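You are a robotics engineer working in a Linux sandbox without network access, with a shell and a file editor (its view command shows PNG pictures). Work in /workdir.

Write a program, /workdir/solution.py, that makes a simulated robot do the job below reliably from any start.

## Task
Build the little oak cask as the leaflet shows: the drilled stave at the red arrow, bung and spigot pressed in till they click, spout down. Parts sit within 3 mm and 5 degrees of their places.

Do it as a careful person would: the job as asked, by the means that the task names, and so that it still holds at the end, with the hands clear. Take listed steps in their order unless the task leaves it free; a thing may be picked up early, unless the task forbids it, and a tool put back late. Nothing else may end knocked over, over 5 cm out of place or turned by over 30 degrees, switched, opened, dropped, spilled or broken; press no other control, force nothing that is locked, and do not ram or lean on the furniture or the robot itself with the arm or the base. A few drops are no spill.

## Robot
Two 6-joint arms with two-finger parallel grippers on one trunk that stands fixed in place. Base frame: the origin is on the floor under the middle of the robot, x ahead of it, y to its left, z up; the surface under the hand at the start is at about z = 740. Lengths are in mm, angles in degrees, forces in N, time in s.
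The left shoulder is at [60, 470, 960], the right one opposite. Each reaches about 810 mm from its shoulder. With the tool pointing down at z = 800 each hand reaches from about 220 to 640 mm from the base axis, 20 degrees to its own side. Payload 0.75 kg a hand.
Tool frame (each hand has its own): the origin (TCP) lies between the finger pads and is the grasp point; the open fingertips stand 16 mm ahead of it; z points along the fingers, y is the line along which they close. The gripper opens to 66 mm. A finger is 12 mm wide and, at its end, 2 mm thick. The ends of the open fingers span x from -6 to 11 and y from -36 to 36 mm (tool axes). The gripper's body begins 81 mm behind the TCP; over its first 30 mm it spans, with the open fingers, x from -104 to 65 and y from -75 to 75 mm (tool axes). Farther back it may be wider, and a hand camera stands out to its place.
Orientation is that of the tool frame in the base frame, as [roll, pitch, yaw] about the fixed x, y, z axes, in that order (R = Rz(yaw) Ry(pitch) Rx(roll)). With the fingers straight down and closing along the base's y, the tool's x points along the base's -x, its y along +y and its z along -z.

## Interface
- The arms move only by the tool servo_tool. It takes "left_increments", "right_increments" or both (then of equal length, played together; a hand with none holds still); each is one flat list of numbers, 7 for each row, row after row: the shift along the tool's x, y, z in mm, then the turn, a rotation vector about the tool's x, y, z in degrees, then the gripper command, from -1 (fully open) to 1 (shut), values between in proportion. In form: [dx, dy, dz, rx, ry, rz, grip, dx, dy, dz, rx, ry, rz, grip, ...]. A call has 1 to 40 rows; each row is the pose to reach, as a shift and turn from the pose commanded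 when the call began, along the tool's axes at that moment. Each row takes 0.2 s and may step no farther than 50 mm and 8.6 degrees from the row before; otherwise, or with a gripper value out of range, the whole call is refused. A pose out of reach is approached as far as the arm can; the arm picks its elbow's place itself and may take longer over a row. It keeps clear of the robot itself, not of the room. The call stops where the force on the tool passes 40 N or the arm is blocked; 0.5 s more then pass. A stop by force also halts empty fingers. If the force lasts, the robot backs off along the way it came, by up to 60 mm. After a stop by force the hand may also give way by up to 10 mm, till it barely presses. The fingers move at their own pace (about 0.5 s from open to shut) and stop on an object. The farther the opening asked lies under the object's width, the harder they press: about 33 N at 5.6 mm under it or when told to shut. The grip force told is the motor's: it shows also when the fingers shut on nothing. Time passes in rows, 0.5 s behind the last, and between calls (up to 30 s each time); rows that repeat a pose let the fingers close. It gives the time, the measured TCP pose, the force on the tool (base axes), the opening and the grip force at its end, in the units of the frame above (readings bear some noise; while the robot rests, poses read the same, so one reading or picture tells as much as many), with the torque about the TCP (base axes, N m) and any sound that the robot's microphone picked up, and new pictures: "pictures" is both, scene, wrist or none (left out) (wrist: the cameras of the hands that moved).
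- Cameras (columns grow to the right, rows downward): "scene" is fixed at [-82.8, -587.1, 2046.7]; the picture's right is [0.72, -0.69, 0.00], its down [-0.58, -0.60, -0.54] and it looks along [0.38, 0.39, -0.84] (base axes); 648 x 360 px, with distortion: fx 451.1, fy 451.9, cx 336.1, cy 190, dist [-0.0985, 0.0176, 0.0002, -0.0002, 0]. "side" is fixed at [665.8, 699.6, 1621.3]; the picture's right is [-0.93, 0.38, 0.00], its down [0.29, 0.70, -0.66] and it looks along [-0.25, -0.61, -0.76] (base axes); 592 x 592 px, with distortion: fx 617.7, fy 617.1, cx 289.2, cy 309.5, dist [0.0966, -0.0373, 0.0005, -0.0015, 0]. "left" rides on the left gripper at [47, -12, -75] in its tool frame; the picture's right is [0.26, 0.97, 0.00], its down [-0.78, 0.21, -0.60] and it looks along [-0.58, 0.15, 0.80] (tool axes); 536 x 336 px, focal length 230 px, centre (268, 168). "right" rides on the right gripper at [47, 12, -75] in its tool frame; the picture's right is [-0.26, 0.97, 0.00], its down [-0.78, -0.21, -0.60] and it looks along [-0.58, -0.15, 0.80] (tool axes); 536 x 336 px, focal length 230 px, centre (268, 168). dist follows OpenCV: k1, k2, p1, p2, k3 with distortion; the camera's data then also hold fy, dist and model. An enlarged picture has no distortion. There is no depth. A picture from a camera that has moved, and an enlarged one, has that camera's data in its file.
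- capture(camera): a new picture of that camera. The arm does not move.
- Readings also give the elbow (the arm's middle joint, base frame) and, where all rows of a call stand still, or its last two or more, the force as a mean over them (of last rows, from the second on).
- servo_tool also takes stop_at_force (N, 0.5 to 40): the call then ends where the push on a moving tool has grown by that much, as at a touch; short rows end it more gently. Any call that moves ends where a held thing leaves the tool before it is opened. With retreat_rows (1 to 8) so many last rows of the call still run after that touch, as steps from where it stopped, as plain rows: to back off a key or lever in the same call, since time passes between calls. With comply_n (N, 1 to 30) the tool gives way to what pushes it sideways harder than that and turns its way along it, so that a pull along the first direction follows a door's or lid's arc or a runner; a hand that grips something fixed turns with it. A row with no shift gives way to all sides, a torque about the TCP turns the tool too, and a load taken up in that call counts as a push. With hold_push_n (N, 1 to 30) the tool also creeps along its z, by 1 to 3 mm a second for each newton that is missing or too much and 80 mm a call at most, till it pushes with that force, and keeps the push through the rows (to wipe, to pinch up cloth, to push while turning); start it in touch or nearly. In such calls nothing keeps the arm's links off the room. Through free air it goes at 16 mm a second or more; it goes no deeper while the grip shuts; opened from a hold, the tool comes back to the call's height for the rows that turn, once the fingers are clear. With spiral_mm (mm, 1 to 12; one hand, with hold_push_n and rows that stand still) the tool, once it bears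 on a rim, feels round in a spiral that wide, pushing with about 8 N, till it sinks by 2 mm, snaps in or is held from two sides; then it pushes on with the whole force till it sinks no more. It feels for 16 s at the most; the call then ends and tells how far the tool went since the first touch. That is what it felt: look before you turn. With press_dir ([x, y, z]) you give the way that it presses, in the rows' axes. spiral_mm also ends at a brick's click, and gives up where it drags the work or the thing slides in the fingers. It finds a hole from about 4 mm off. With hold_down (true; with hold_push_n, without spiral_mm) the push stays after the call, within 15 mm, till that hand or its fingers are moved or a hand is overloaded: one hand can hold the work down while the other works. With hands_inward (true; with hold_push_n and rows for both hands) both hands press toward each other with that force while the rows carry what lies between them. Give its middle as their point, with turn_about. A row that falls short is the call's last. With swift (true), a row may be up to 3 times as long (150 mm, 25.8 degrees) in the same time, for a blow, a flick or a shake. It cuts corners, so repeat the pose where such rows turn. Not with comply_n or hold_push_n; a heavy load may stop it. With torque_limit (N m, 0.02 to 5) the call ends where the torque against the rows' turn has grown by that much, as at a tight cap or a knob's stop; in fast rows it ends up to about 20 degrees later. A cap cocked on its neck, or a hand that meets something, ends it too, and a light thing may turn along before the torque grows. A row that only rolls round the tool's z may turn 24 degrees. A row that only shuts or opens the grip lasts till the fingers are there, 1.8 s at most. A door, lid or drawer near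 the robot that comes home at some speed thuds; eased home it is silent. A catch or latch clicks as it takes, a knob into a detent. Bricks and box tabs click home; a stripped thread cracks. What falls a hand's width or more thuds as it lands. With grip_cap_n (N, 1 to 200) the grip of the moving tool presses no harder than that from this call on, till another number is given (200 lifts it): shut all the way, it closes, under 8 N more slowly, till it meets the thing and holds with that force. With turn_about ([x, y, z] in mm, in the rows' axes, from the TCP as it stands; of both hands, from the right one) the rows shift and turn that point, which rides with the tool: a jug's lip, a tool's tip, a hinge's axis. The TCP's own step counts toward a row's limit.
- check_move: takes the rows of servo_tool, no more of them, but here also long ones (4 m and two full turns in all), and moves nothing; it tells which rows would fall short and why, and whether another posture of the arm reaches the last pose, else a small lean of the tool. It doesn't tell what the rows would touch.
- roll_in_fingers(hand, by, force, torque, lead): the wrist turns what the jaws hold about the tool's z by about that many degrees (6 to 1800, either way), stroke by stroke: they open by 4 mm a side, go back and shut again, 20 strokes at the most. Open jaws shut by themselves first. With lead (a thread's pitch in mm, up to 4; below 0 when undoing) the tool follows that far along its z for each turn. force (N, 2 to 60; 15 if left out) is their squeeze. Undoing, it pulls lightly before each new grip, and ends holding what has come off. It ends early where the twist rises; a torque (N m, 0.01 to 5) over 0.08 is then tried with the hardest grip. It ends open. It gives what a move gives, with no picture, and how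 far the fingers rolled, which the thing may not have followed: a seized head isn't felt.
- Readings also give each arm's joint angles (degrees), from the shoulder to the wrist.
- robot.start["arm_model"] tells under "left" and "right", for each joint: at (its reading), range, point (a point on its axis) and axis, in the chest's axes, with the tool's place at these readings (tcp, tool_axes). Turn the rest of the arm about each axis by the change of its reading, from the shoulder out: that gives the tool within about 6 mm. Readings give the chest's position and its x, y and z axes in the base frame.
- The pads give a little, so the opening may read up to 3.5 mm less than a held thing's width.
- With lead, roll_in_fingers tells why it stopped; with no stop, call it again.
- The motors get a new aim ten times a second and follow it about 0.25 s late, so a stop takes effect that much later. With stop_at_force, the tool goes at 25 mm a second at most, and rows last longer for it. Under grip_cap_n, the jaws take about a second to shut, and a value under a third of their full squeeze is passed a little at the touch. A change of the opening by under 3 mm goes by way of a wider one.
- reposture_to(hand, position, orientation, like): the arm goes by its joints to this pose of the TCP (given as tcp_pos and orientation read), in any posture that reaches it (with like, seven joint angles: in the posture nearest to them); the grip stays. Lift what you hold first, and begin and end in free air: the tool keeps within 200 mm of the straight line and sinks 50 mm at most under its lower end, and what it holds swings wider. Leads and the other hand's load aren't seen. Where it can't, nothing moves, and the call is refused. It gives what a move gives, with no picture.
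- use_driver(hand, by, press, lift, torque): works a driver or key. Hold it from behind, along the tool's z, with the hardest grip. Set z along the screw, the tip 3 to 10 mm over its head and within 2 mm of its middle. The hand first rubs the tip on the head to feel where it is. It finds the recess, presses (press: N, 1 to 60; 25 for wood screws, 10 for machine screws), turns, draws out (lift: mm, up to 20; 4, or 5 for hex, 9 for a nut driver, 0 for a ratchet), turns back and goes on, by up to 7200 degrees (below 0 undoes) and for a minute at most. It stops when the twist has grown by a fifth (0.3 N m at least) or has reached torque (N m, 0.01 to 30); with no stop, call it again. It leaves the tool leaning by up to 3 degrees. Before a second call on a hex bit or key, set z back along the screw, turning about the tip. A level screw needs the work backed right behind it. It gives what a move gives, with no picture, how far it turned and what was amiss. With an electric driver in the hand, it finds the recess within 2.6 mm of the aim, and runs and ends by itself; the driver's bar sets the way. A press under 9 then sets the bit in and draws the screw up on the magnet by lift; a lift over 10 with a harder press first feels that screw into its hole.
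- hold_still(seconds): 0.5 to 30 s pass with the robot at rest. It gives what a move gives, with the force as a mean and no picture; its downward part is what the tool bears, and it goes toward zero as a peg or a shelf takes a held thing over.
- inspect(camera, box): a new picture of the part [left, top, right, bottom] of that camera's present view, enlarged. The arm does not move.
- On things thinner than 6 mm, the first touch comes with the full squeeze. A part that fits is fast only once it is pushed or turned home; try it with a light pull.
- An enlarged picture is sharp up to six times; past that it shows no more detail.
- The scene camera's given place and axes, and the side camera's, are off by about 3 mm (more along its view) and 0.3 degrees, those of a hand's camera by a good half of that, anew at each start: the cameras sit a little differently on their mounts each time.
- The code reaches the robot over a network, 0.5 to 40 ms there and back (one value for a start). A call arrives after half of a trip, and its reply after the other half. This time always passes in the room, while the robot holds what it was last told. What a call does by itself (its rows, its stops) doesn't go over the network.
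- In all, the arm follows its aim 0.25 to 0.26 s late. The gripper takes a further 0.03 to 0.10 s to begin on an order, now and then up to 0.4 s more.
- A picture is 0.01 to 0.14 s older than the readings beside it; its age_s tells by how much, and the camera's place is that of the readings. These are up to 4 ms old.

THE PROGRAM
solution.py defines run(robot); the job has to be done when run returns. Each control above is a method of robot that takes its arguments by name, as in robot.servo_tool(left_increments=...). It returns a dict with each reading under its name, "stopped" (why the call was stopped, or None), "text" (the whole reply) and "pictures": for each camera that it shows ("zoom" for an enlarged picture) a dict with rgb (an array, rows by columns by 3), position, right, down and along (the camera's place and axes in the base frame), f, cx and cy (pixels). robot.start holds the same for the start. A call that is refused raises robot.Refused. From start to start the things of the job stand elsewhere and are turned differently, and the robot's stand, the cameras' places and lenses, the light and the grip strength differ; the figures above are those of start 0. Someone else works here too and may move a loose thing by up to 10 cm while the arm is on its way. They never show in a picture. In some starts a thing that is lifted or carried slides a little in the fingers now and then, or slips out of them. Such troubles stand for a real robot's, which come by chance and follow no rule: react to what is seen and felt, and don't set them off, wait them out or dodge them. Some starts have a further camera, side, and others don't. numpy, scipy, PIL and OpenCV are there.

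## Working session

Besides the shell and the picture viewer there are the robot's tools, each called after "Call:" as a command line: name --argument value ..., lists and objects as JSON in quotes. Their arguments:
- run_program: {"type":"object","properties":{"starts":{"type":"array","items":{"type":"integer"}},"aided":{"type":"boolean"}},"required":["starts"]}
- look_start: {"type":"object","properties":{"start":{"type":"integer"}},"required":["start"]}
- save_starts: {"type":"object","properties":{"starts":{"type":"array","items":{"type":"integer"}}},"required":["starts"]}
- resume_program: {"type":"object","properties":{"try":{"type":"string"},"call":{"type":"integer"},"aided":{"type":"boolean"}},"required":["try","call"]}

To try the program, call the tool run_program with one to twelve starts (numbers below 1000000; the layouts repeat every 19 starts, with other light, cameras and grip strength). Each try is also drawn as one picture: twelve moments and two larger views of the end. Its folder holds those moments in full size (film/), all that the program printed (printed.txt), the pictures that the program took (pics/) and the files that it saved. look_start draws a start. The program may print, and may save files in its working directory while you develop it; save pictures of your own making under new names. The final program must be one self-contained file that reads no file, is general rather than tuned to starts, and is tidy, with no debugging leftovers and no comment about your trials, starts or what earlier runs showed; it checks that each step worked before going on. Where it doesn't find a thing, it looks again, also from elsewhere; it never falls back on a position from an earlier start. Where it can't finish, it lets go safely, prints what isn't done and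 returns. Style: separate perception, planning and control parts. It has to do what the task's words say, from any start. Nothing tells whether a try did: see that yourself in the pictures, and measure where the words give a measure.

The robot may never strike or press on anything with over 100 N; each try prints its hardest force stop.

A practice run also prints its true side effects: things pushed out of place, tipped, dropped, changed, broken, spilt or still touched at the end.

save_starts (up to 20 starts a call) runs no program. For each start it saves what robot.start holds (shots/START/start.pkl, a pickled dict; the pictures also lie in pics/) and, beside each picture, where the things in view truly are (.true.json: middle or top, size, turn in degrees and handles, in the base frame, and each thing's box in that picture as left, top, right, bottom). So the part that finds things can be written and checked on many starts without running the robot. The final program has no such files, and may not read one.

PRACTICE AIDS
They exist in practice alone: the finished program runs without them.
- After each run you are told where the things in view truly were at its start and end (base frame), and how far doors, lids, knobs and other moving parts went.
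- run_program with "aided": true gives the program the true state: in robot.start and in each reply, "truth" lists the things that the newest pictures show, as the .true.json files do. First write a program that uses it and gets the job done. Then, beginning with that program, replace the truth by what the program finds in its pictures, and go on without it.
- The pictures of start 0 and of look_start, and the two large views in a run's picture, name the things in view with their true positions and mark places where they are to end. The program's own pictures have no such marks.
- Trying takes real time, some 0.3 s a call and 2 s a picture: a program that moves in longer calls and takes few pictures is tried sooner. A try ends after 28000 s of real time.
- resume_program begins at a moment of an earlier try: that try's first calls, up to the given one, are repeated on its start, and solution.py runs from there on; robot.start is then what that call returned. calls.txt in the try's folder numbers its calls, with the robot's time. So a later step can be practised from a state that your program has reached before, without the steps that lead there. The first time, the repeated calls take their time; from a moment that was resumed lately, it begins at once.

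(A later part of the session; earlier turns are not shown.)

```bash
cd /workdir && cat src/i_eyes.py src/j_skills.py src/k_job.py dev/rec.py
```

```text
# ======================================================================================
# Looking: choosing pictures, and keeping the world up to date with them.
# ======================================================================================

# Zones of the table, as their corners in the kit's frame.
LEFT_ZONE, RIGHT_ZONE = np.array([[-235, 70], [235, 530]]), np.array([[-215, -440], [150, -80]])
HOLDER_ZONE, MIDDLE_ZONE = np.array([[-240, 110], [-100, 250]]), np.array([[-240, -140], [190, 140]])
USUAL_ZONES = {"stave": LEFT_ZONE, "tap stave": LEFT_ZONE, "stick": HOLDER_ZONE, "bung": HOLDER_ZONE,
               "spigot": MIDDLE_ZONE, "lid": RIGHT_ZONE, **dict.fromkeys(HOOPS, RIGHT_ZONE)}
HOMES = {"stick": pose(STICK_HOLDER), "bung": pose([-160, 187.1, -17.8]), "spigot": pose(SPIGOT_REST)}
LEAST_SCORES = {"stick": 20, "bung": 12, "spigot": 15, "lid": 40, **dict.fromkeys(HOOPS, 40)}
CLEARLY = (8.0, 0.45, 1.5)


def within(zone, point):
    return ((point[:2] > zone[0]) & (point[:2] < zone[1])).all()


def spots_on(thing, centre=None, reach=np.inf, most=24):
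    """Some edge points of a thing: all over it, or near a point."""
    points = apply(thing.pose, thing.shape.points)
    points = points if centre is None else points[norm(points - centre) < reach]
    return points[::len(points) // most + 1]


class Eyes:
    def __init__(self, mover):
        self.mover, self.planner, self.world = mover, mover.planner, mover.world
        self.fixed = [name for name in FIXED_CAMERAS if name in self.world.mounts]

    def look(self, camera, things=(), around=None, **search):
        """Take a picture and measure the kit and these things. Returns the view and those found."""
        view = self.mover.picture(camera, around)
        self.world.measure(camera, view, self.world.kit)
        return view, [thing for thing in things if self.world.measure(camera, view, thing, **search)]

    def can_see(self, camera, spots):
        return self.mover.outlook(camera).shows(spots, self.world.things).mean() > 0.2

    def move_to_see(self, hand, spots, known, distances, elevations, avoid=()):
        """Bring a hand's camera to where it adds most to what is known of the spots."""
        world, planner = self.world, self.planner
        opening = world.opening[hand] if world.held_by(hand) else FULL_OPENING
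        scenery = [thing for thing in world.things if thing.holder != hand] + world.arm(OTHER[hand])
        for _ in range(3):
            found = planner.viewpoint(hand, spots, known, scenery, planner.surroundings(hand) + list(avoid),
                                      distances, elevations, opening)
            if found and found[1] > 0 and planner.route(hand, found[0], opening) is not None:
                self.mover.go(hand, found[0], None if world.held_by(hand) else opening)
                return True
        return False

    def get_bearings(self):
        """Find the kit and the leaflet, and learn how each arm differs from its readings."""
        world, mover = self.world, self.mover
        for hand in HANDS:
            world.measure_fingers(hand, mover.picture(hand))
            mover.regain_aim(hand)
            mover.follow(hand, REST[hand])
        table = apply(IN_FRONT, box(-240, 330, -450, 450, TABLE_LEVEL, 10))
        views = [(camera, mover.picture(camera, table)) for camera in self.fixed]
        if not [1 for camera, view in views if world.measure(camera, view, world.kit, samples=8000)]:
            raise Setback("the kit isn't to be seen")
        leaflet = world.add("leaflet", LEAFLET, world.kit.pose @ pose([190, 0, TABLE_LEVEL]),
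                            doubt([20, 35, 2], [0.3, 1.5, 9]))
        world.measure(*views[0], leaflet)
        base = spots_on(world.kit, world.kit.pose[:3, 3], 120)
        for hand in HANDS:
            known, found = np.tile(0.05 * np.eye(3), (len(base), 1, 1)), 0
            for _ in range(5):
                if found < 2 and self.move_to_see(hand, base, known, (270, 360), (45, 85)):
                    view = mover.picture(hand)
                    world.measure_fingers(hand, view)
                    found += bool(world.measure(hand, view, world.kit, (30, 0.4, 5), samples=5000))
                    known = known + bearing_information(view.eye, base)
            mover.park(hand)

    def gather_views(self, zone, count):
        """Views of a zone from several sides, in the kit's frame."""
        world = self.world
        hand = "left" if apply(world.kit.pose, np.r_[zone.mean(0), 0])[1] > 0 else "right"
        hand = OTHER[hand] if world.held_by(hand) else hand
        self.mover.park(OTHER[hand])
        spots = np.stack(np.meshgrid(*np.linspace(*zone, 9).T), -1).reshape(-1, 2)
        spots = apply(world.kit.pose, np.c_[spots, floor_heights(spots) + 30])
        views, known = [], np.tile(0.08 * np.eye(3), (len(spots), 1, 1))
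        for _ in range(count):
            if self.move_to_see(hand, spots, known, (240, 380), (50, 88)):
                small = np.ptp(zone, axis=0).max() < 200
                view = self.look(hand, around=spots if small else None)[0]
                known = known + bearing_information(view.eye, spots) * view.shows(spots, world.things)[:, None, None]
                views.append(view.seen_from(world.kit.pose))
        self.mover.park(hand)
        return views + [self.look(camera, around=spots)[0].seen_from(world.kit.pose) for camera in self.fixed]

    def lacking(self, name):
        """How many parts of this name are nowhere in the world; the tap stave counts as a stave."""
        if "stave" in name:
            return 10 - sum("stave" in thing.name for thing in self.world.things)
        return 1 - sum(thing.name == name for thing in self.world.things)

    def take_stock(self, zone, names, count):
        """Look over a zone: check the loose parts known there, and seek the lacking ones of these names."""
        world, views = self.world, self.gather_views(zone, count)
        bodies = {thing: thing.moved(inv(world.kit.pose)) for thing in world.things if thing.holder is None}
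        for thing, body in list(bodies.items()):
            if thing.name in KINDS and not thing.seated and within(zone, body.centre):
                others = [other for other in bodies.values() if other is not body]
                fit = refine(views, body, body.pose, doubt(2, 2), others)
                if fit.share < 0.42:
                    world.forget(thing)
                    del bodies[thing]
                else:
                    body.pose = fit.pose
                    world.put(thing, world.kit.pose @ fit.pose, fit.spread + doubt(1, 1))
        search = Search(views, bodies.values())

        def add(name, fit):
            thing = world.add(name, KINDS[name].shape, world.kit.pose @ fit.pose, fit.spread + doubt(1, 1))
            if name == "stave":
                thing.drilled = drilled_score(views, fit.pose, search.known)
            else:
                search.explain(Body(name, thing.shape, fit.pose))

        for name in HOMES:
            if name in names and self.lacking(name):
                fit = search.fit(KINDS[name].shape, HOMES[name])
                if fit.score > LEAST_SCORES[name] and fit.share > 0.5:
                    add(name, fit)
        if "stave" in names or "tap stave" in names:
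            for fit in search.staves(self.lacking("stave")) if self.lacking("stave") else ():
                add("stave", fit)
        for name in [name for name in names if name in LEAST_SCORES and self.lacking(name)]:
            shape = KINDS[name].shape
            fits = [search.fit(shape, at) for at in search.resting(shape, KINDS[name].rests, zone)]
            if name in HOOPS:
                fits = [fit for fit in fits if hoop_metal(views, Body(name, shape, fit.pose), search.known) == name]
            best = max(fits, key=lambda fit: fit.score, default=None)
            if best and best.score > LEAST_SCORES[name]:
                add(name, best)

    def survey(self):
        """The first look over the whole table."""
        self.take_stock(RIGHT_ZONE, ["lid", *HOOPS, "spigot"], 4)
        self.take_stock(LEFT_ZONE, ["stick", "stave"], 8)
        self.planner.unseen_height = 12
        self.take_stock(HOLDER_ZONE, ["stick", "bung"], 3)

    def check_ends(self, thing, views):
        """Turn a stave over or end for end if the views, in the kit's frame, show it so."""
        back = inv(self.world.kit.pose)
        others = [other.moved(back) for other in self.world.things if other is not thing]
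        fits = []
        for at in back @ thing.pose @ STAVE_FLIPS:
            fit = locate(views, Body("", STAVE, at), doubt(3, 3), others, 2, 400)
            fits.append(replace(fit, score=fit.score + shade_score(views, Body("", STAVE, fit.pose), others)))
        best = max(fits, key=lambda fit: fit.score)
        if best.score > fits[0].score + 4:
            self.world.put(thing, self.world.kit.pose @ best.pose, doubt(2, 2), thing.holder)

    def study(self, thing, hand, count, centre=None, host=None, avoid=()):
        """Measure a thing from new viewpoints of a free hand: all of it, or its part around a centre.

        Returns the views that showed it, in the kit's frame.
        """
        world, views = self.world, []
        spots = spots_on(thing, centre, 60)
        known = np.tile(0.15 * np.eye(3), (len(spots), 1, 1))
        for attempt in range(count + 2):
            if len(views) == count or not self.move_to_see(hand, spots, known, (170, 280), (10, 85), avoid):
                break
            view, found = self.look(hand, [thing], sure=CLEARLY)
            if not found:
                world.loosen(thing, doubt(4, 5))
                found = world.measure(hand, view, thing, CLEARLY, samples=5000)
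            if found:
                view = self.look(hand, [*filter(None, [host]), thing], np.vstack([spots, ball(spots.mean(0), 55)]))[0]
                views.append(view.seen_from(world.kit.pose))
            known = known + bearing_information(view.eye, spots) * view.shows(spots, world.things)[:, None, None]
        return views

    def watch(self, thing, centre, host=None):
        """Measure a thing around a centre in every camera that shows it. Returns whether any found it."""
        spots, seen = spots_on(thing, centre, 60), False
        for camera in (*HANDS, *self.fixed):
            near = camera in self.fixed or norm(self.world.camera(camera)[:3, 3] - centre) < 380
            if near and self.can_see(camera, spots):
                seen |= thing in self.look(camera, [*filter(None, [host]), thing], np.vstack([spots, ball(centre, 55)]))[1]
        return seen

    def find_tap_stave(self):
        """Look closely at the staves, the likeliest first, till one shows the tap hole."""
        world = self.world
        staves = [thing for thing in world.things if thing.name == "stave" and not thing.seated]
        for thing in sorted(staves, key=lambda thing: -thing.drilled):
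            hand = "left" if thing.centre[1] > 0 else "right"
            views = self.study(thing, hand, 2, apply(thing.pose, TAP_HOLE))
            back = inv(world.kit.pose)
            thing.drilled = drilled_score(views, back @ thing.pose, [other.moved(back) for other in world.things])
            if thing.drilled > 5:
                thing.name, thing.shape = "tap stave", TAP_STAVE
                return


# ======================================================================================
# Control: taking a part up, passing it on and seating it.
# ======================================================================================

IN_A_NEW_GRIP = doubt([2.5, 1.2, 2.5], 4.5)
AFTER_A_CARRY = doubt([1.2, 0.4, 1.2], [1, 2, 1])


class Hands:
    def __init__(self, eyes, grips):
        self.eyes, self.grips, self.mover, self.world = eyes, grips, eyes.mover, eyes.world

    def grip_on(self, thing):
        """The grip by which a part is held now."""
        hand = thing.holder
        return Grip(inv(thing.pose) @ self.world.tool(hand), self.world.opening[hand] + 1.5, hand=hand)

    def _close_on(self, thing, grip):
        """Come to a grip from a stand-off, looking on the way, and shut the fingers."""
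        hand, mover = grip.hand, self.mover

        def tool_at(distance):
            tool = thing.pose @ grip.pose
            return pose(distance * (-tool[:3, 2] if grip.way_out is None else grip.way_out)) @ tool

        mover.go_to(hand, tool_at(STAND_OFF), FULL_OPENING)
        planned = thing.pose
        self.world.loosen(thing, doubt(1.5, 1.5))
        if not self.eyes.look(hand, [thing], sure=CLEARLY)[1]:
            raise Lost(thing)
        if np.any(np.array(gap(planned @ grip.pose, thing.pose @ grip.pose)) > (4, 5) if not thing.holder else 0):
            raise Setback(f"the {thing.name} has shifted")
        mover.slide(hand, tool_at(22), opening=grip.opening)
        self.eyes.look(hand, [thing])
        mover.settle(hand, tool_at(22), tool_at(22)[:3, 3], 1.5)
        mover.slide(hand, tool_at(0), pace=8, in_touch=True)
        width = mover.grip(hand, SHUT)
        if not min(grip.width - 5, 5) < width < max(grip.width + 5, 42 * (grip.family < 0)):
            mover.grip(hand, grip.opening)
            mover.slide(hand, tool_at(STAND_OFF))
            raise Setback(f"the fingers didn't get hold of the {thing.name}")

    def take(self, thing, grip):
        hand, world = grip.hand, self.world
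        self._close_on(thing, grip)
        askew = np.abs(grip.pose[:3, 1]).max() < 0.999 and grip.family < 0
        world.put(thing, thing.pose, IN_A_NEW_GRIP + askew * doubt(2, 8), hand)
        self.mover.slide(hand, pose(30 * Z) @ world.tool(hand), pace=8)
        self.make_sure_of(thing)

    def make_sure_of(self, thing):
        """Measure how a part sits in the hand."""
        if not self.eyes.look(thing.holder, [thing], sure=CLEARLY, samples=5000)[1]:
            if not self.eyes.study(thing, OTHER[thing.holder], 1):
                raise Lost(thing)

    def pass_on(self, thing, taker, meeting):
        """Give a part from the hand that holds it to the other."""
        giver, world, mover = thing.holder, self.world, self.mover
        mover.go_to(giver, meeting @ inv(thing.pose) @ world.tool(giver))
        world.loosen(thing, AFTER_A_CARRY)
        self._close_on(thing, replace(taker, opening=taker.width + 18))
        opening = world.opening[giver] + 16
        mover.grip(giver, opening)
        world.put(thing, thing.pose, IN_A_NEW_GRIP, taker.hand)
        mover.slide(giver, world.tool(giver) @ pose(-STAND_OFF * Z))
        if not self.eyes.look(giver, [thing], sure=CLEARLY)[1]:
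            self.make_sure_of(thing)
        else:
            self.eyes.look(taker.hand, [thing])

    def seat(self, thing, seat, placing):
        """Line a held part up with its seat by sight, lead it in and let it go."""
        hand, world, mover, eyes = thing.holder, self.world, self.mover, self.eyes
        host = None if seat.host is world.kit else seat.host

        def tool_at(height, aside=0):
            return seat.at(height, aside) @ placing.spin @ inv(thing.pose) @ world.tool(hand)

        def tip():
            return apply(thing.pose, seat.tip)

        mover.go_to(hand, tool_at(seat.engage + 20, 1))
        world.loosen(thing, AFTER_A_CARRY)
        later = [body for tool in (tool_at(placing.short), pose(STAND_OFF * placing.way_out) @ tool_at(placing.short))
                 for body in arm_bodies(hand, *world.reach(hand, world.posture(hand, tool)), placing.opening)]
        if not eyes.study(thing, OTHER[hand], 2, tip(), host, later):
            raise Lost(thing)
        if seat.aside.any():
            mover.slide(hand, tool_at(seat.engage + 5, 1))
            eyes.watch(thing, tip(), host)
        mover.slide(hand, tool_at(seat.engage + 3))
        for _ in range(12):
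            eyes.watch(thing, tip(), host)
            height, off, slant = seat.miss(thing)
            if height < seat.engage - 2:
                break
            if off < seat.play and slant < 1.2 and height > seat.engage + 1:
                mover.slide(hand, tool_at(seat.engage - 4), pace=4, in_touch=True)
            else:
                mover.slide(hand, tool_at(seat.engage + 2.5), pace=4)
        else:
            mover.slide(hand, tool_at(seat.engage + 20, 1))
            raise Setback(f"the {thing.name} doesn't go in")
        mover.slide(hand, tool_at(placing.short - 1), pace=4, in_touch=True)
        eyes.watch(thing, tip(), host)
        mover.grip(hand, placing.opening)
        world.put(thing, seat.at(0) @ placing.spin, doubt([1.5, 1.5, 3], 2))
        mover.slide(hand, pose(STAND_OFF * placing.way_out) @ world.tool(hand))
        eyes.watch(thing, tip(), host)
        height, off, slant = seat.miss(thing)
        thing.seated = True


# ======================================================================================
# The job, in the leaflet's order.
# ======================================================================================

STAVE_ORDER = (0, 36, -36, 72, -72, 108, -108, 144, -144)


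class Job:
    def __init__(self, robot):
        self.world = World(robot.start)
        self.planner = Planner(self.world)
        self.grips = GripPlanner(self.planner)
        self.mover = Mover(robot, self.planner)
        self.eyes = Eyes(self.mover)
        self.hands = Hands(self.eyes, self.grips)
        self.shunned = []

    def steps(self):
        """Each part's name and its seat."""
        kit = self.world.kit
        yield "stick", Seat(kit, pose(-16 * Z), -Z, 0 * Z, 16, 0.7)
        for slot in (TAP_SLOT, *STAVE_ORDER):
            yield ("tap stave" if slot == TAP_SLOT else "stave",
                   Seat(kit, turn(slot * Z) @ pose(SLOT_RADIUS * X), -Z, -TENON_LENGTH * Z, TENON_LENGTH, 0.5,
                        (0, 4, 7), 14 * X * (slot not in (TAP_SLOT, 0))))

    def fetch(self, name, seat):
        world, grips = self.world, self.grips
        if name == "tap stave" and not any(thing.name == name for thing in world.things):
            self.eyes.find_tap_stave()
        loose = [thing for thing in world.things if thing.name == name and not thing.seated]
        if not loose:
            self.eyes.take_stock(USUAL_ZONES[name], [name], 6)
            return
        lasts = grips.ways_to_seat(loose[0], seat)
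        for thing in sorted(loose, key=lambda thing: (grips.is_pinned(thing), -thing.centre[2])):
            if not grips.ways_to_take(thing, lasts, self.shunned):
                continue
            hand = "left" if thing.centre[1] > 0 else "right"
            world.loosen(thing, doubt(1.5, 1.5))
            views = self.eyes.study(thing, hand, 1)
            if not views:
                raise Lost(thing)
            if "stave" in name:
                self.eyes.check_ends(thing, views)
            plan = grips.chain(thing, grips.ways_to_take(thing, lasts, self.shunned), lasts)
            if plan:
                self.shunned.append(thing.pose @ plan[1].pose)
                return self.hands.take(thing, plan[1])
        raise Setback(f"no {name} can be gripped")

    def advance(self, name, seat):
        """Bring the part of this step one stage nearer to its seat."""
        held = [thing for thing in self.world.things if thing.holder]
        if not held:
            return self.fetch(name, seat)
        thing = held[0]
        grip = self.hands.grip_on(thing)
        placing = self.grips.placings(grip.hand, thing, [grip], seat)[0]
        if placing:
            return self.hands.seat(thing, seat, placing)
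        plan = self.grips.chain(thing, [grip], self.grips.ways_to_seat(thing, seat))
        if not plan:
            raise Setback(f"no way to pass the {name} on")
        self.hands.pass_on(thing, *plan[2:])

    def build(self):
        if len(self.world.things) == 1:
            self.eyes.get_bearings()
            self.eyes.survey()
        for number, (name, seat) in enumerate(self.steps()):
            setbacks = 0
            while sum(thing.seated for thing in self.world.things) <= number:
                try:
                    self.advance(name, seat)
                except Setback as setback:
                    print(setback)
                    setbacks += 1
                    if setbacks > 2:
                        return
                    if isinstance(setback, Lost) and not setback.thing.holder:
                        self.world.forget(setback.thing)


def run(robot):
    Job(robot).build()


# ---- development only: logging, recording and checkpoints
import os,pickle,time,glob,json,traceback,resource,builtins
CFG=json.load(open('/workdir/dev/cfg.json'))
np.set_printoptions(precision=2,suppress=True,linewidth=200)
_S=dict(n=0,calls=0,clock=0,depth=0);_LOG=open('log.txt','a');_MOV=open('moves.txt','a')
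def log(*a): builtins.print(f"{_S['calls']:4d} {_S['clock']:6.1f} {time.process_time():5.0f} "+' '*_S['depth'],*a,file=_LOG,flush=True)
def print(*a): log('PRINT',*a)
class Proxy:
    def __init__(s,r,start): s.r,s.start,s.Refused=r,start,r.Refused
    def __getattr__(s,k):
        def f(**kw):
            _S['calls']+=1;o=getattr(s.r,k)(**kw);_S['clock']=o.get('clock',_S['clock'])
            if o.get('stopped'):log('STOPPED',k,o['stopped'])
            for l in o['text'].split('\n'):
                if 'sound' in l or 'heard' in l or 'click' in l or 'thud' in l:log('SOUND',l[:200])
            return o
        return f
def _short(a):
    if isinstance(a,Body):return f"{a.name}@{apply(inv(_J.world.kit.pose),a.centre).round()}"
    if isinstance(a,Grip):return f"G({a.hand},w{a.width:.0f},o{a.opening:.0f},c{a.cost:.1f},f{a.family},p{apply(a.pose,PAD).round()},y{a.pose[:3,1].round(2)},z{a.pose[:3,2].round(2)})"
    if isinstance(a,Placing):return f"P(c{a.cost:.1f},s{a.short},o{a.opening:.0f})"
    if isinstance(a,Seat):return f"S({azimuth(a.goal[:3,3]):.0f})"
    if isinstance(a,(str,int,float)):return str(a)
    return '.'
def trace(cls,*names):
    for name in names:
        def wrap(f,name=name):
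            def g(self,*a,**k):
                log(name,*map(_short,a));_S['depth']+=1
                try:return f(self,*a,**k)
                finally:_S['depth']-=1
            return g
        if hasattr(cls,name):setattr(cls,name,wrap(getattr(cls,name)))
trace(Hands,'take','pass_on','seat','press','drag','lay_down','push_home');trace(Eyes,'study','take_stock','find_tap_stave');trace(Job,'recover')
_pic=Driver.picture
def _picture(self,camera,around=None):
    _flush();v=_pic(self,camera,around);_S['n']+=1;_S['view']=(self.world,camera,v,_S['n'],[]);return v
Driver.picture=_picture
def _flush():
    if _S.get('view'):
        w,name,v,n,notes=_S.pop('view')
        log(f'v{n} {name} f{v.focal:.0f}',*notes)
        if CFG.get('save',1):
            d=dict(name=name,rgb=cv2.imencode('.jpg',v.rgb,[1,96])[1],f=v.focal,c=v.middle+.5,pose=_S.pop('vpose',v.pose),occ=[(b.name,'palm' if b.shape is PALM else 'limb' if b.shape is LIMB else [k for k in FINGERS if FINGERS[k] is b.shape][0],b.pose) for b in v.occluders],things=_S.pop('things',None) or [(t.name,t.pose,t.holder) for t in w.things],tag='')
            pickle.dump(d,open(f'v{n:03d}.pkl','wb'))
_loc=locate
def locate(*a,**k):
    _S['fit']=_loc(*a,**k);return _S['fit']
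_meas=World._measure
def _measure(self,name,view,body,*a):
    before=inv(self.camera(name))@body.pose;r=_meas(self,name,view,body,*a);f=_S['fit']
    if _S.get('view'):
        d=body.shape.twist(before,inv(self.camera(name))@body.pose) if r else np.zeros(6)
        _S['view'][4].append(f"| {body.name[:5]} {'' if r else 'NO '}{f.score:.0f}/{f.share:.2f}/{f.lead:.0f}"+(f" d{norm(d[:3]):.1f},{norm(d[3:]):.1f}" if r else ''))
        _S['things']=[(t.name,t.pose,t.holder) for t in self.things]
    return r
World._measure=_measure
_miss=Seat.miss
def _m(self,thing):
    _flush();r=_miss(self,thing);rel=inv(self.at(0))@thing.pose
    log('miss',np.array(r),'tip',apply(rel,self.tip)-self.tip,'rot',rotvec(rel),'sd',np.sqrt(np.diag(_J.world.doubt_between(thing,self.tip,self.host))));return r
Seat.miss=_m
_pl=Driver._play
def _play(self,hand,aims,**o):
    _flush();r=_pl(self,hand,aims,**o);R=self.reply
    builtins.print(json.dumps([_S['calls'],hand,self.aim_is_known[hand],*[np.round(x,3).tolist() for x in (self.aim[hand],self.world.joints[hand],R[hand+'_force'],R[hand+'_wrist_torque'],R[hand+'_gripper_width'])]]),file=_MOV,flush=True);return r
Driver._play=_play
_gr=Driver.grip
def _grip(self,hand,opening):
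    r=_gr(self,hand,opening);log('grip',hand,round(opening,1),'->',r,'F',self.reply[hand+'_force']);return r
Driver.grip=_grip
_add=World.add
def _a(self,name,*a):
    t=_add(self,name,*a);log('add',_short(t));return t
World.add=_a
_fg=World.forget
def _f(self,t):log('forget',_short(t));_fg(self,t)
World.forget=_f
_adv=Job.advance
def _advance(self,name,seat):
    _flush();w,m=self.world,self.mover
    ck=dict(start=m.robot.start,S={k:_S[k] for k in('n','calls','clock')},w={k:v for k,v in vars(w).items() if k not in('things','kit')},things=[{k:v for k,v in vars(t).items() if k!='shape'} for t in w.things],
        m={k:v for k,v in vars(m).items() if k not in('robot','world','planner','reply','lag')},lag={h:vars(m.lag[h]) for h in HANDS},unseen=self.planner.unseen_height,j={k:v for k,v in vars(self).items() if isinstance(v,(list,dict,int))})
    st=ck.pop('start')
    if not os.path.exists('start.pkl'):pickle.dump(st,open('start.pkl','wb'))
    ck['tcp']=[m.reply[h+'_tcp_pos'] for h in HANDS]
    pickle.dump(ck,open(f"ck{_S['calls']:04d}.pkl",'wb'));log('== CK',name,_short(seat),'seated',sum(t.seated for t in w.things))
    if sum(t.seated for t in w.things)>=CFG.get('stop',99):raise StopIteration
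    return _adv(self,name,seat)
Job.advance=_advance
def run(robot):
    global _J
    ck=None
    if CFG.get('resume'):
        ck=pickle.load(open(CFG['resume'],'rb'));start=pickle.load(open(os.path.dirname(CFG['resume'])+'/start.pkl','rb'))
    _J=J=Job(Proxy(robot,start if ck else robot.start))
    if ck:
        w=J.world;vars(w).update(ck['w']);_S.update(ck['S']);vars(J.mover).update(ck['m']);vars(J).update(ck['j']);J.planner.unseen_height=ck['unseen'];w.things=[]
        for h in ck.get('lag',()):vars(J.mover.lag[h]).update(ck['lag'][h])
        for d in ck['things']:
            t=w.kit if d['name']=='kit' else Thing(d['name'],LEAFLET if d['name']=='leaflet' else KINDS[d['name']].shape,0);vars(t).update(d);w.things.append(t)
        log('resumed',ck['tcp'],[robot.start.get(h+'_tcp_pos') for h in HANDS])
        if 'left_tcp_pos' in robot.start:J.mover._take(robot.start)
    try:
        if CFG.get('exp'):exec(open(CFG['exp']).read(),globals());experiment(J)
        else:J.build()
    except StopIteration:pass
    except Exception:log(traceback.format_exc());builtins.print('EXC',traceback.format_exc()[-300:])
    _flush();log('END',resource.getrusage(0).ru_maxrss//1024,'MB');builtins.print('seated',sum(t.seated for t in J.world.things),'cpu',round(time.process_time()))
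```

```bash
cd /workdir && cat dev/draw.py dev/lib.py dev/fake.py; ls runs; ls runs/013_start0 | head -30; cat tmp/p1.py
```

```text
def draw(v,bodies,sc=2,col=(0,255,0),im=None,others=(),occ=True):
    if im is None: im=cv2.resize(v.rgb[:,:,::-1],None,fx=sc,fy=sc,interpolation=cv2.INTER_CUBIC)
    if not occ: v=copy.copy(v);v.occluders=[]
    for b in bodies:
        o=Outline(v,b,[x for x in [*bodies,*others] if x is not b])
        for u in (v.project(apply(b.pose,o.points))+.5)*sc-.5:
            cv2.circle(im,(int(round(u[0]*16)),int(round(u[1]*16))),11,col,-1,cv2.LINE_AA,4)
    return im
def wire(v,bodies,sc=2,col=(0,255,255),im=None):
    if im is None: im=cv2.resize(v.rgb[:,:,::-1],None,fx=sc,fy=sc,interpolation=cv2.INTER_CUBIC)
    for b in bodies:
        for s in b.shape.solids:
            P=apply(b.pose,s.corners);u=(v.project(P)+.5)*sc-.5;d=(P-v.eye)@v.pose[:3,2]
            for a,c,_,_ in s.edges:
                if min(d[a],d[c])>5 and np.abs(u[[a,c]]).max()<2e4:cv2.line(im,tuple(u[a].round().astype(int).tolist()),tuple(u[c].round().astype(int).tolist()),col,1,cv2.LINE_AA)
    return im
def sheet(ims,nc,name='/workdir/tmp/m.png',labels=None):
    h=max(i.shape[0] for i in ims);w=max(i.shape[1] for i in ims);M=np.zeros(((len(ims)+nc-1)//nc*h,nc*w,3),np.uint8)
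    for k,i in enumerate(ims):
        i=np.ascontiguousarray(i);cv2.putText(i,str(labels[k] if labels else k),(3,14),0,0.5,(255,255,0),1);M[k//nc*h:k//nc*h+i.shape[0],k%nc*w:k%nc*w+i.shape[1]]=i
    cv2.imwrite(name,M)
def load_view(f):
    d=pickle.load(open(f,'rb'))
    v=View(dict(rgb=cv2.imdecode(d['rgb'],1),f=d['f'],cx=d['c'][0],cy=d['c'][1]),d['pose'],[Body(n,{'palm':PALM,'limb':LIMB,**FINGERS}[k],p) for n,k,p in d['occ']]);v.d=d;return v
def plot(series,size=(330,260)):
    im=np.full((size[1],size[0],3),255,np.uint8);P=np.vstack([np.c_[x,y] for x,y in series]);lo,hi=P.min(0),P.max(0)
    for (x,y),col in zip(series,[(200,0,0),(0,0,220),(0,150,0),(0,0,0)]*5):
        u=((np.c_[x,y]-lo)/(hi-lo+1e-9)*[size[0]-30,-(size[1]-40)]+[15,size[1]-20]).astype(np.int32)
        cv2.polylines(im,[u],False,col,1,cv2.LINE_AA)
        for p in u:cv2.circle(im,tuple(p.tolist()),2,col,-1)
    cv2.putText(im,f'x {lo[0]:.2f}..{hi[0]:.2f} y {lo[1]:.2f}..{hi[1]:.2f}',(20,size[1]-4),0,0.42,(0,0,0),1);return im
import os
os.environ['OPENBLAS_NUM_THREADS']='1'
import glob,pickle,time,sys,json
exec(compile(''.join(open(f).read() for f in sorted(glob.glob('/workdir/src/*.py'))),'/workdir/tmp/all.py','exec'))
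open('/workdir/tmp/all.py','w').write(''.join(open(f).read() for f in sorted(glob.glob('/workdir/src/*.py'))))
np.set_printoptions(precision=2,suppress=True,linewidth=170)
exec(open('/workdir/dev/draw.py').read())
def truth(s):
    out={}
    for f in glob.glob(f'/workdir/shots/{s%19}/pics/*.true.json'):
        for t in json.load(open(f))['things']: out[t['name'],tuple(t['centre'])]=t
    return list(out.values())
def true_base(s):
    return [np.array(t['centre'][:2]+[789.5])-[-160,243,0] for t in truth(s) if t['name']=='charred stick'][0]
# an offline world for a layout, from the truth (needs dev/lib.py)
def fake_world(s):
    st=pickle.load(open(f'/workdir/shots/{s}/start.pkl','rb'));w=World(st);base=true_base(s)
    w.kit.anchor=pose(base);w._refresh();T={t['name']:t for t in truth(s)};sp=doubt(1,1)
    w.joints=dict(REST)
    run=glob.glob(f'/workdir/runs/01[013]_start{s}')[0];d=pickle.load(open(run+'/v009.pkl','rb'))['things']
    w.add('leaflet',LEAFLET,w.kit.pose@inv(d[0][1])@d[1][1],sp)
    w.add('stick',STICK,w.kit.pose@pose(STICK_HOLDER),sp);w.add('spigot',SPIGOT,w.kit.pose@pose(SPIGOT_REST),sp)
    for g,t in zip(pickle.load(open(f'/workdir/dev/gt{s}.pkl','rb')),[t for t in truth(s) if 'stave' in t['name']]):
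        n='tap stave' if t['name']=='tap stave' else 'stave';w.add(n,KINDS[n].shape,w.kit.pose@g,sp)
    for n,m in [(n,n) for n in HOOPS]+[('lid','cask lid'),('bung','cork bung')]:
        if m in T:
            sh=KINDS[n].shape;R=turn(T[m]['yaw']*Z)@turn((T[m]['tilt'] if n=='bung' else 0)*X)
            w.add(n,sh,pose(np.array(T[m]['centre'])+(Z*2 if n in HOOPS and T[m]['tilt'] else 0))@R@pose(-sh.centre),sp)
    return w
def load_run(run,idx):
    V=[load_view(f'{run}/v{k:03d}.pkl') for k in idx if os.path.exists(f'{run}/v{k:03d}.pkl')]
    for v in V:
        b=inv(v.d['things'][0][1]);v.pose=b@v.pose;v.occluders=[Body(o.name,o.shape,b@o.pose) for o in v.occluders]
    return V,[Body('kit',KIT,np.eye(4)),Body('leaflet',LEAFLET,b@v.d['things'][1][1])]
002_start0
003_start0
004_start0
005_start0
006_start0
007_start0
007_start17
008_start0
009_start0
009_start1
009_start2
009_start3
009_start4
009_start5
010_start13
010_start3
011_start0
011_start1
011_start14
011_start15
011_start16
011_start2
011_start4
011_start6
011_start7
011_start9
012_start1
012_start4
013_start0
014_start0
015_start0
016_start0
calls.txt
ck0057.pkl
ck0073.pkl
ck0105.pkl
ck0122.pkl
ck0167.pkl
ck0199.pkl
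ck0213.pkl
ck0227.pkl
ck0241.pkl
ck0266.pkl
film
film.png
log.txt
moves.txt
pics
printed.txt
solution.py
start.pkl
v001.pkl
v002.pkl
v003.pkl
v004.pkl
v005.pkl
v006.pkl
v007.pkl
v008.pkl
v009.pkl
v010.pkl
v011.pkl
exec(open('dev/lib.py').read());exec(open('dev/fake.py').read())
def desc(g):
    if g is None:return '-'
    return f"{g.hand[0]}:w{g.width:.0f},z{apply(g.pose,PAD)[2]:.0f},a{angle(g.pose[:3,2],-Z):.0f}"
for s in map(int,sys.argv[1:]):
    w=fake_world(s);P=Planner(w);G=GripPlanner(P);kit=w.kit;by=lambda n:[t for t in w.things if t.name==n and not hasattr(t,'done')]
    steps=[('stick',lambda:Seat(kit,pose(-16*Z),-Z,0*Z,16))]
    for az in (180,0,36,-36,72,-72,108,-108,144,-144):
        steps.append(('tap stave' if az==180 else 'stave',lambda az=az:Seat(kit,turn(az*Z)@pose(SLOT_RADIUS*X),-Z,-14*Z,14,(0,4,7),14*X*(az!=0))))
    for n in HOOPS:steps.append((n,lambda n=n:Seat(kit,pose((150-(7 if n=='iron hoop' else 4))*Z),-Z,0*Z,7)))
    steps+=[('lid',lambda:Seat(kit,pose(150*Z),-Z,-8*Z,8)),('bung',lambda:Seat(kit,pose(173*Z),-Z,-15*Z,15,(0,3))),('spigot',lambda:Seat(kit,pose([-60.5,0,54.6]),X,13*X,13))]
    print('layout',s,true_base(s)[:2])
    for n,seat in steps:
        seat=seat();t0=time.process_time();c=by(n)
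        if not c:print(' ',n,'absent');continue
        lasts=G.ways_to_seat(c[0],seat);t1=time.process_time();plans=[]
        free=[t for t in c if not G.is_pinned(t)] or c
        for t in sorted(free,key=lambda t:-t.centre[2]):
            f=G.ways_to_take(t,lasts);p=G.chain(t,f,lasts)
            if p:break
        print(f"  {n} {azimuth(seat.goal[:3,3]):.0f}: lasts L{sum(g.hand=='left' for g in lasts)} R{sum(g.hand=='right' for g in lasts)} best {desc(min(lasts,key=lambda g:g.cost,default=None))} {min([g.cost for g in lasts],default=9):.1f} firsts {len(f)}",p and (f'{p[0]:.1f}',desc(p[1]),desc(p[2])),f'{t1-t0:.1f}s {time.process_time()-t1:.1f}s',flush=True)
        t.done=1;w.put(t,seat.at(0) if n not in HOOPS else kit.pose@pose({'i':17,'s':73,'b':123}[n[0]]*Z),doubt(1,1))
```

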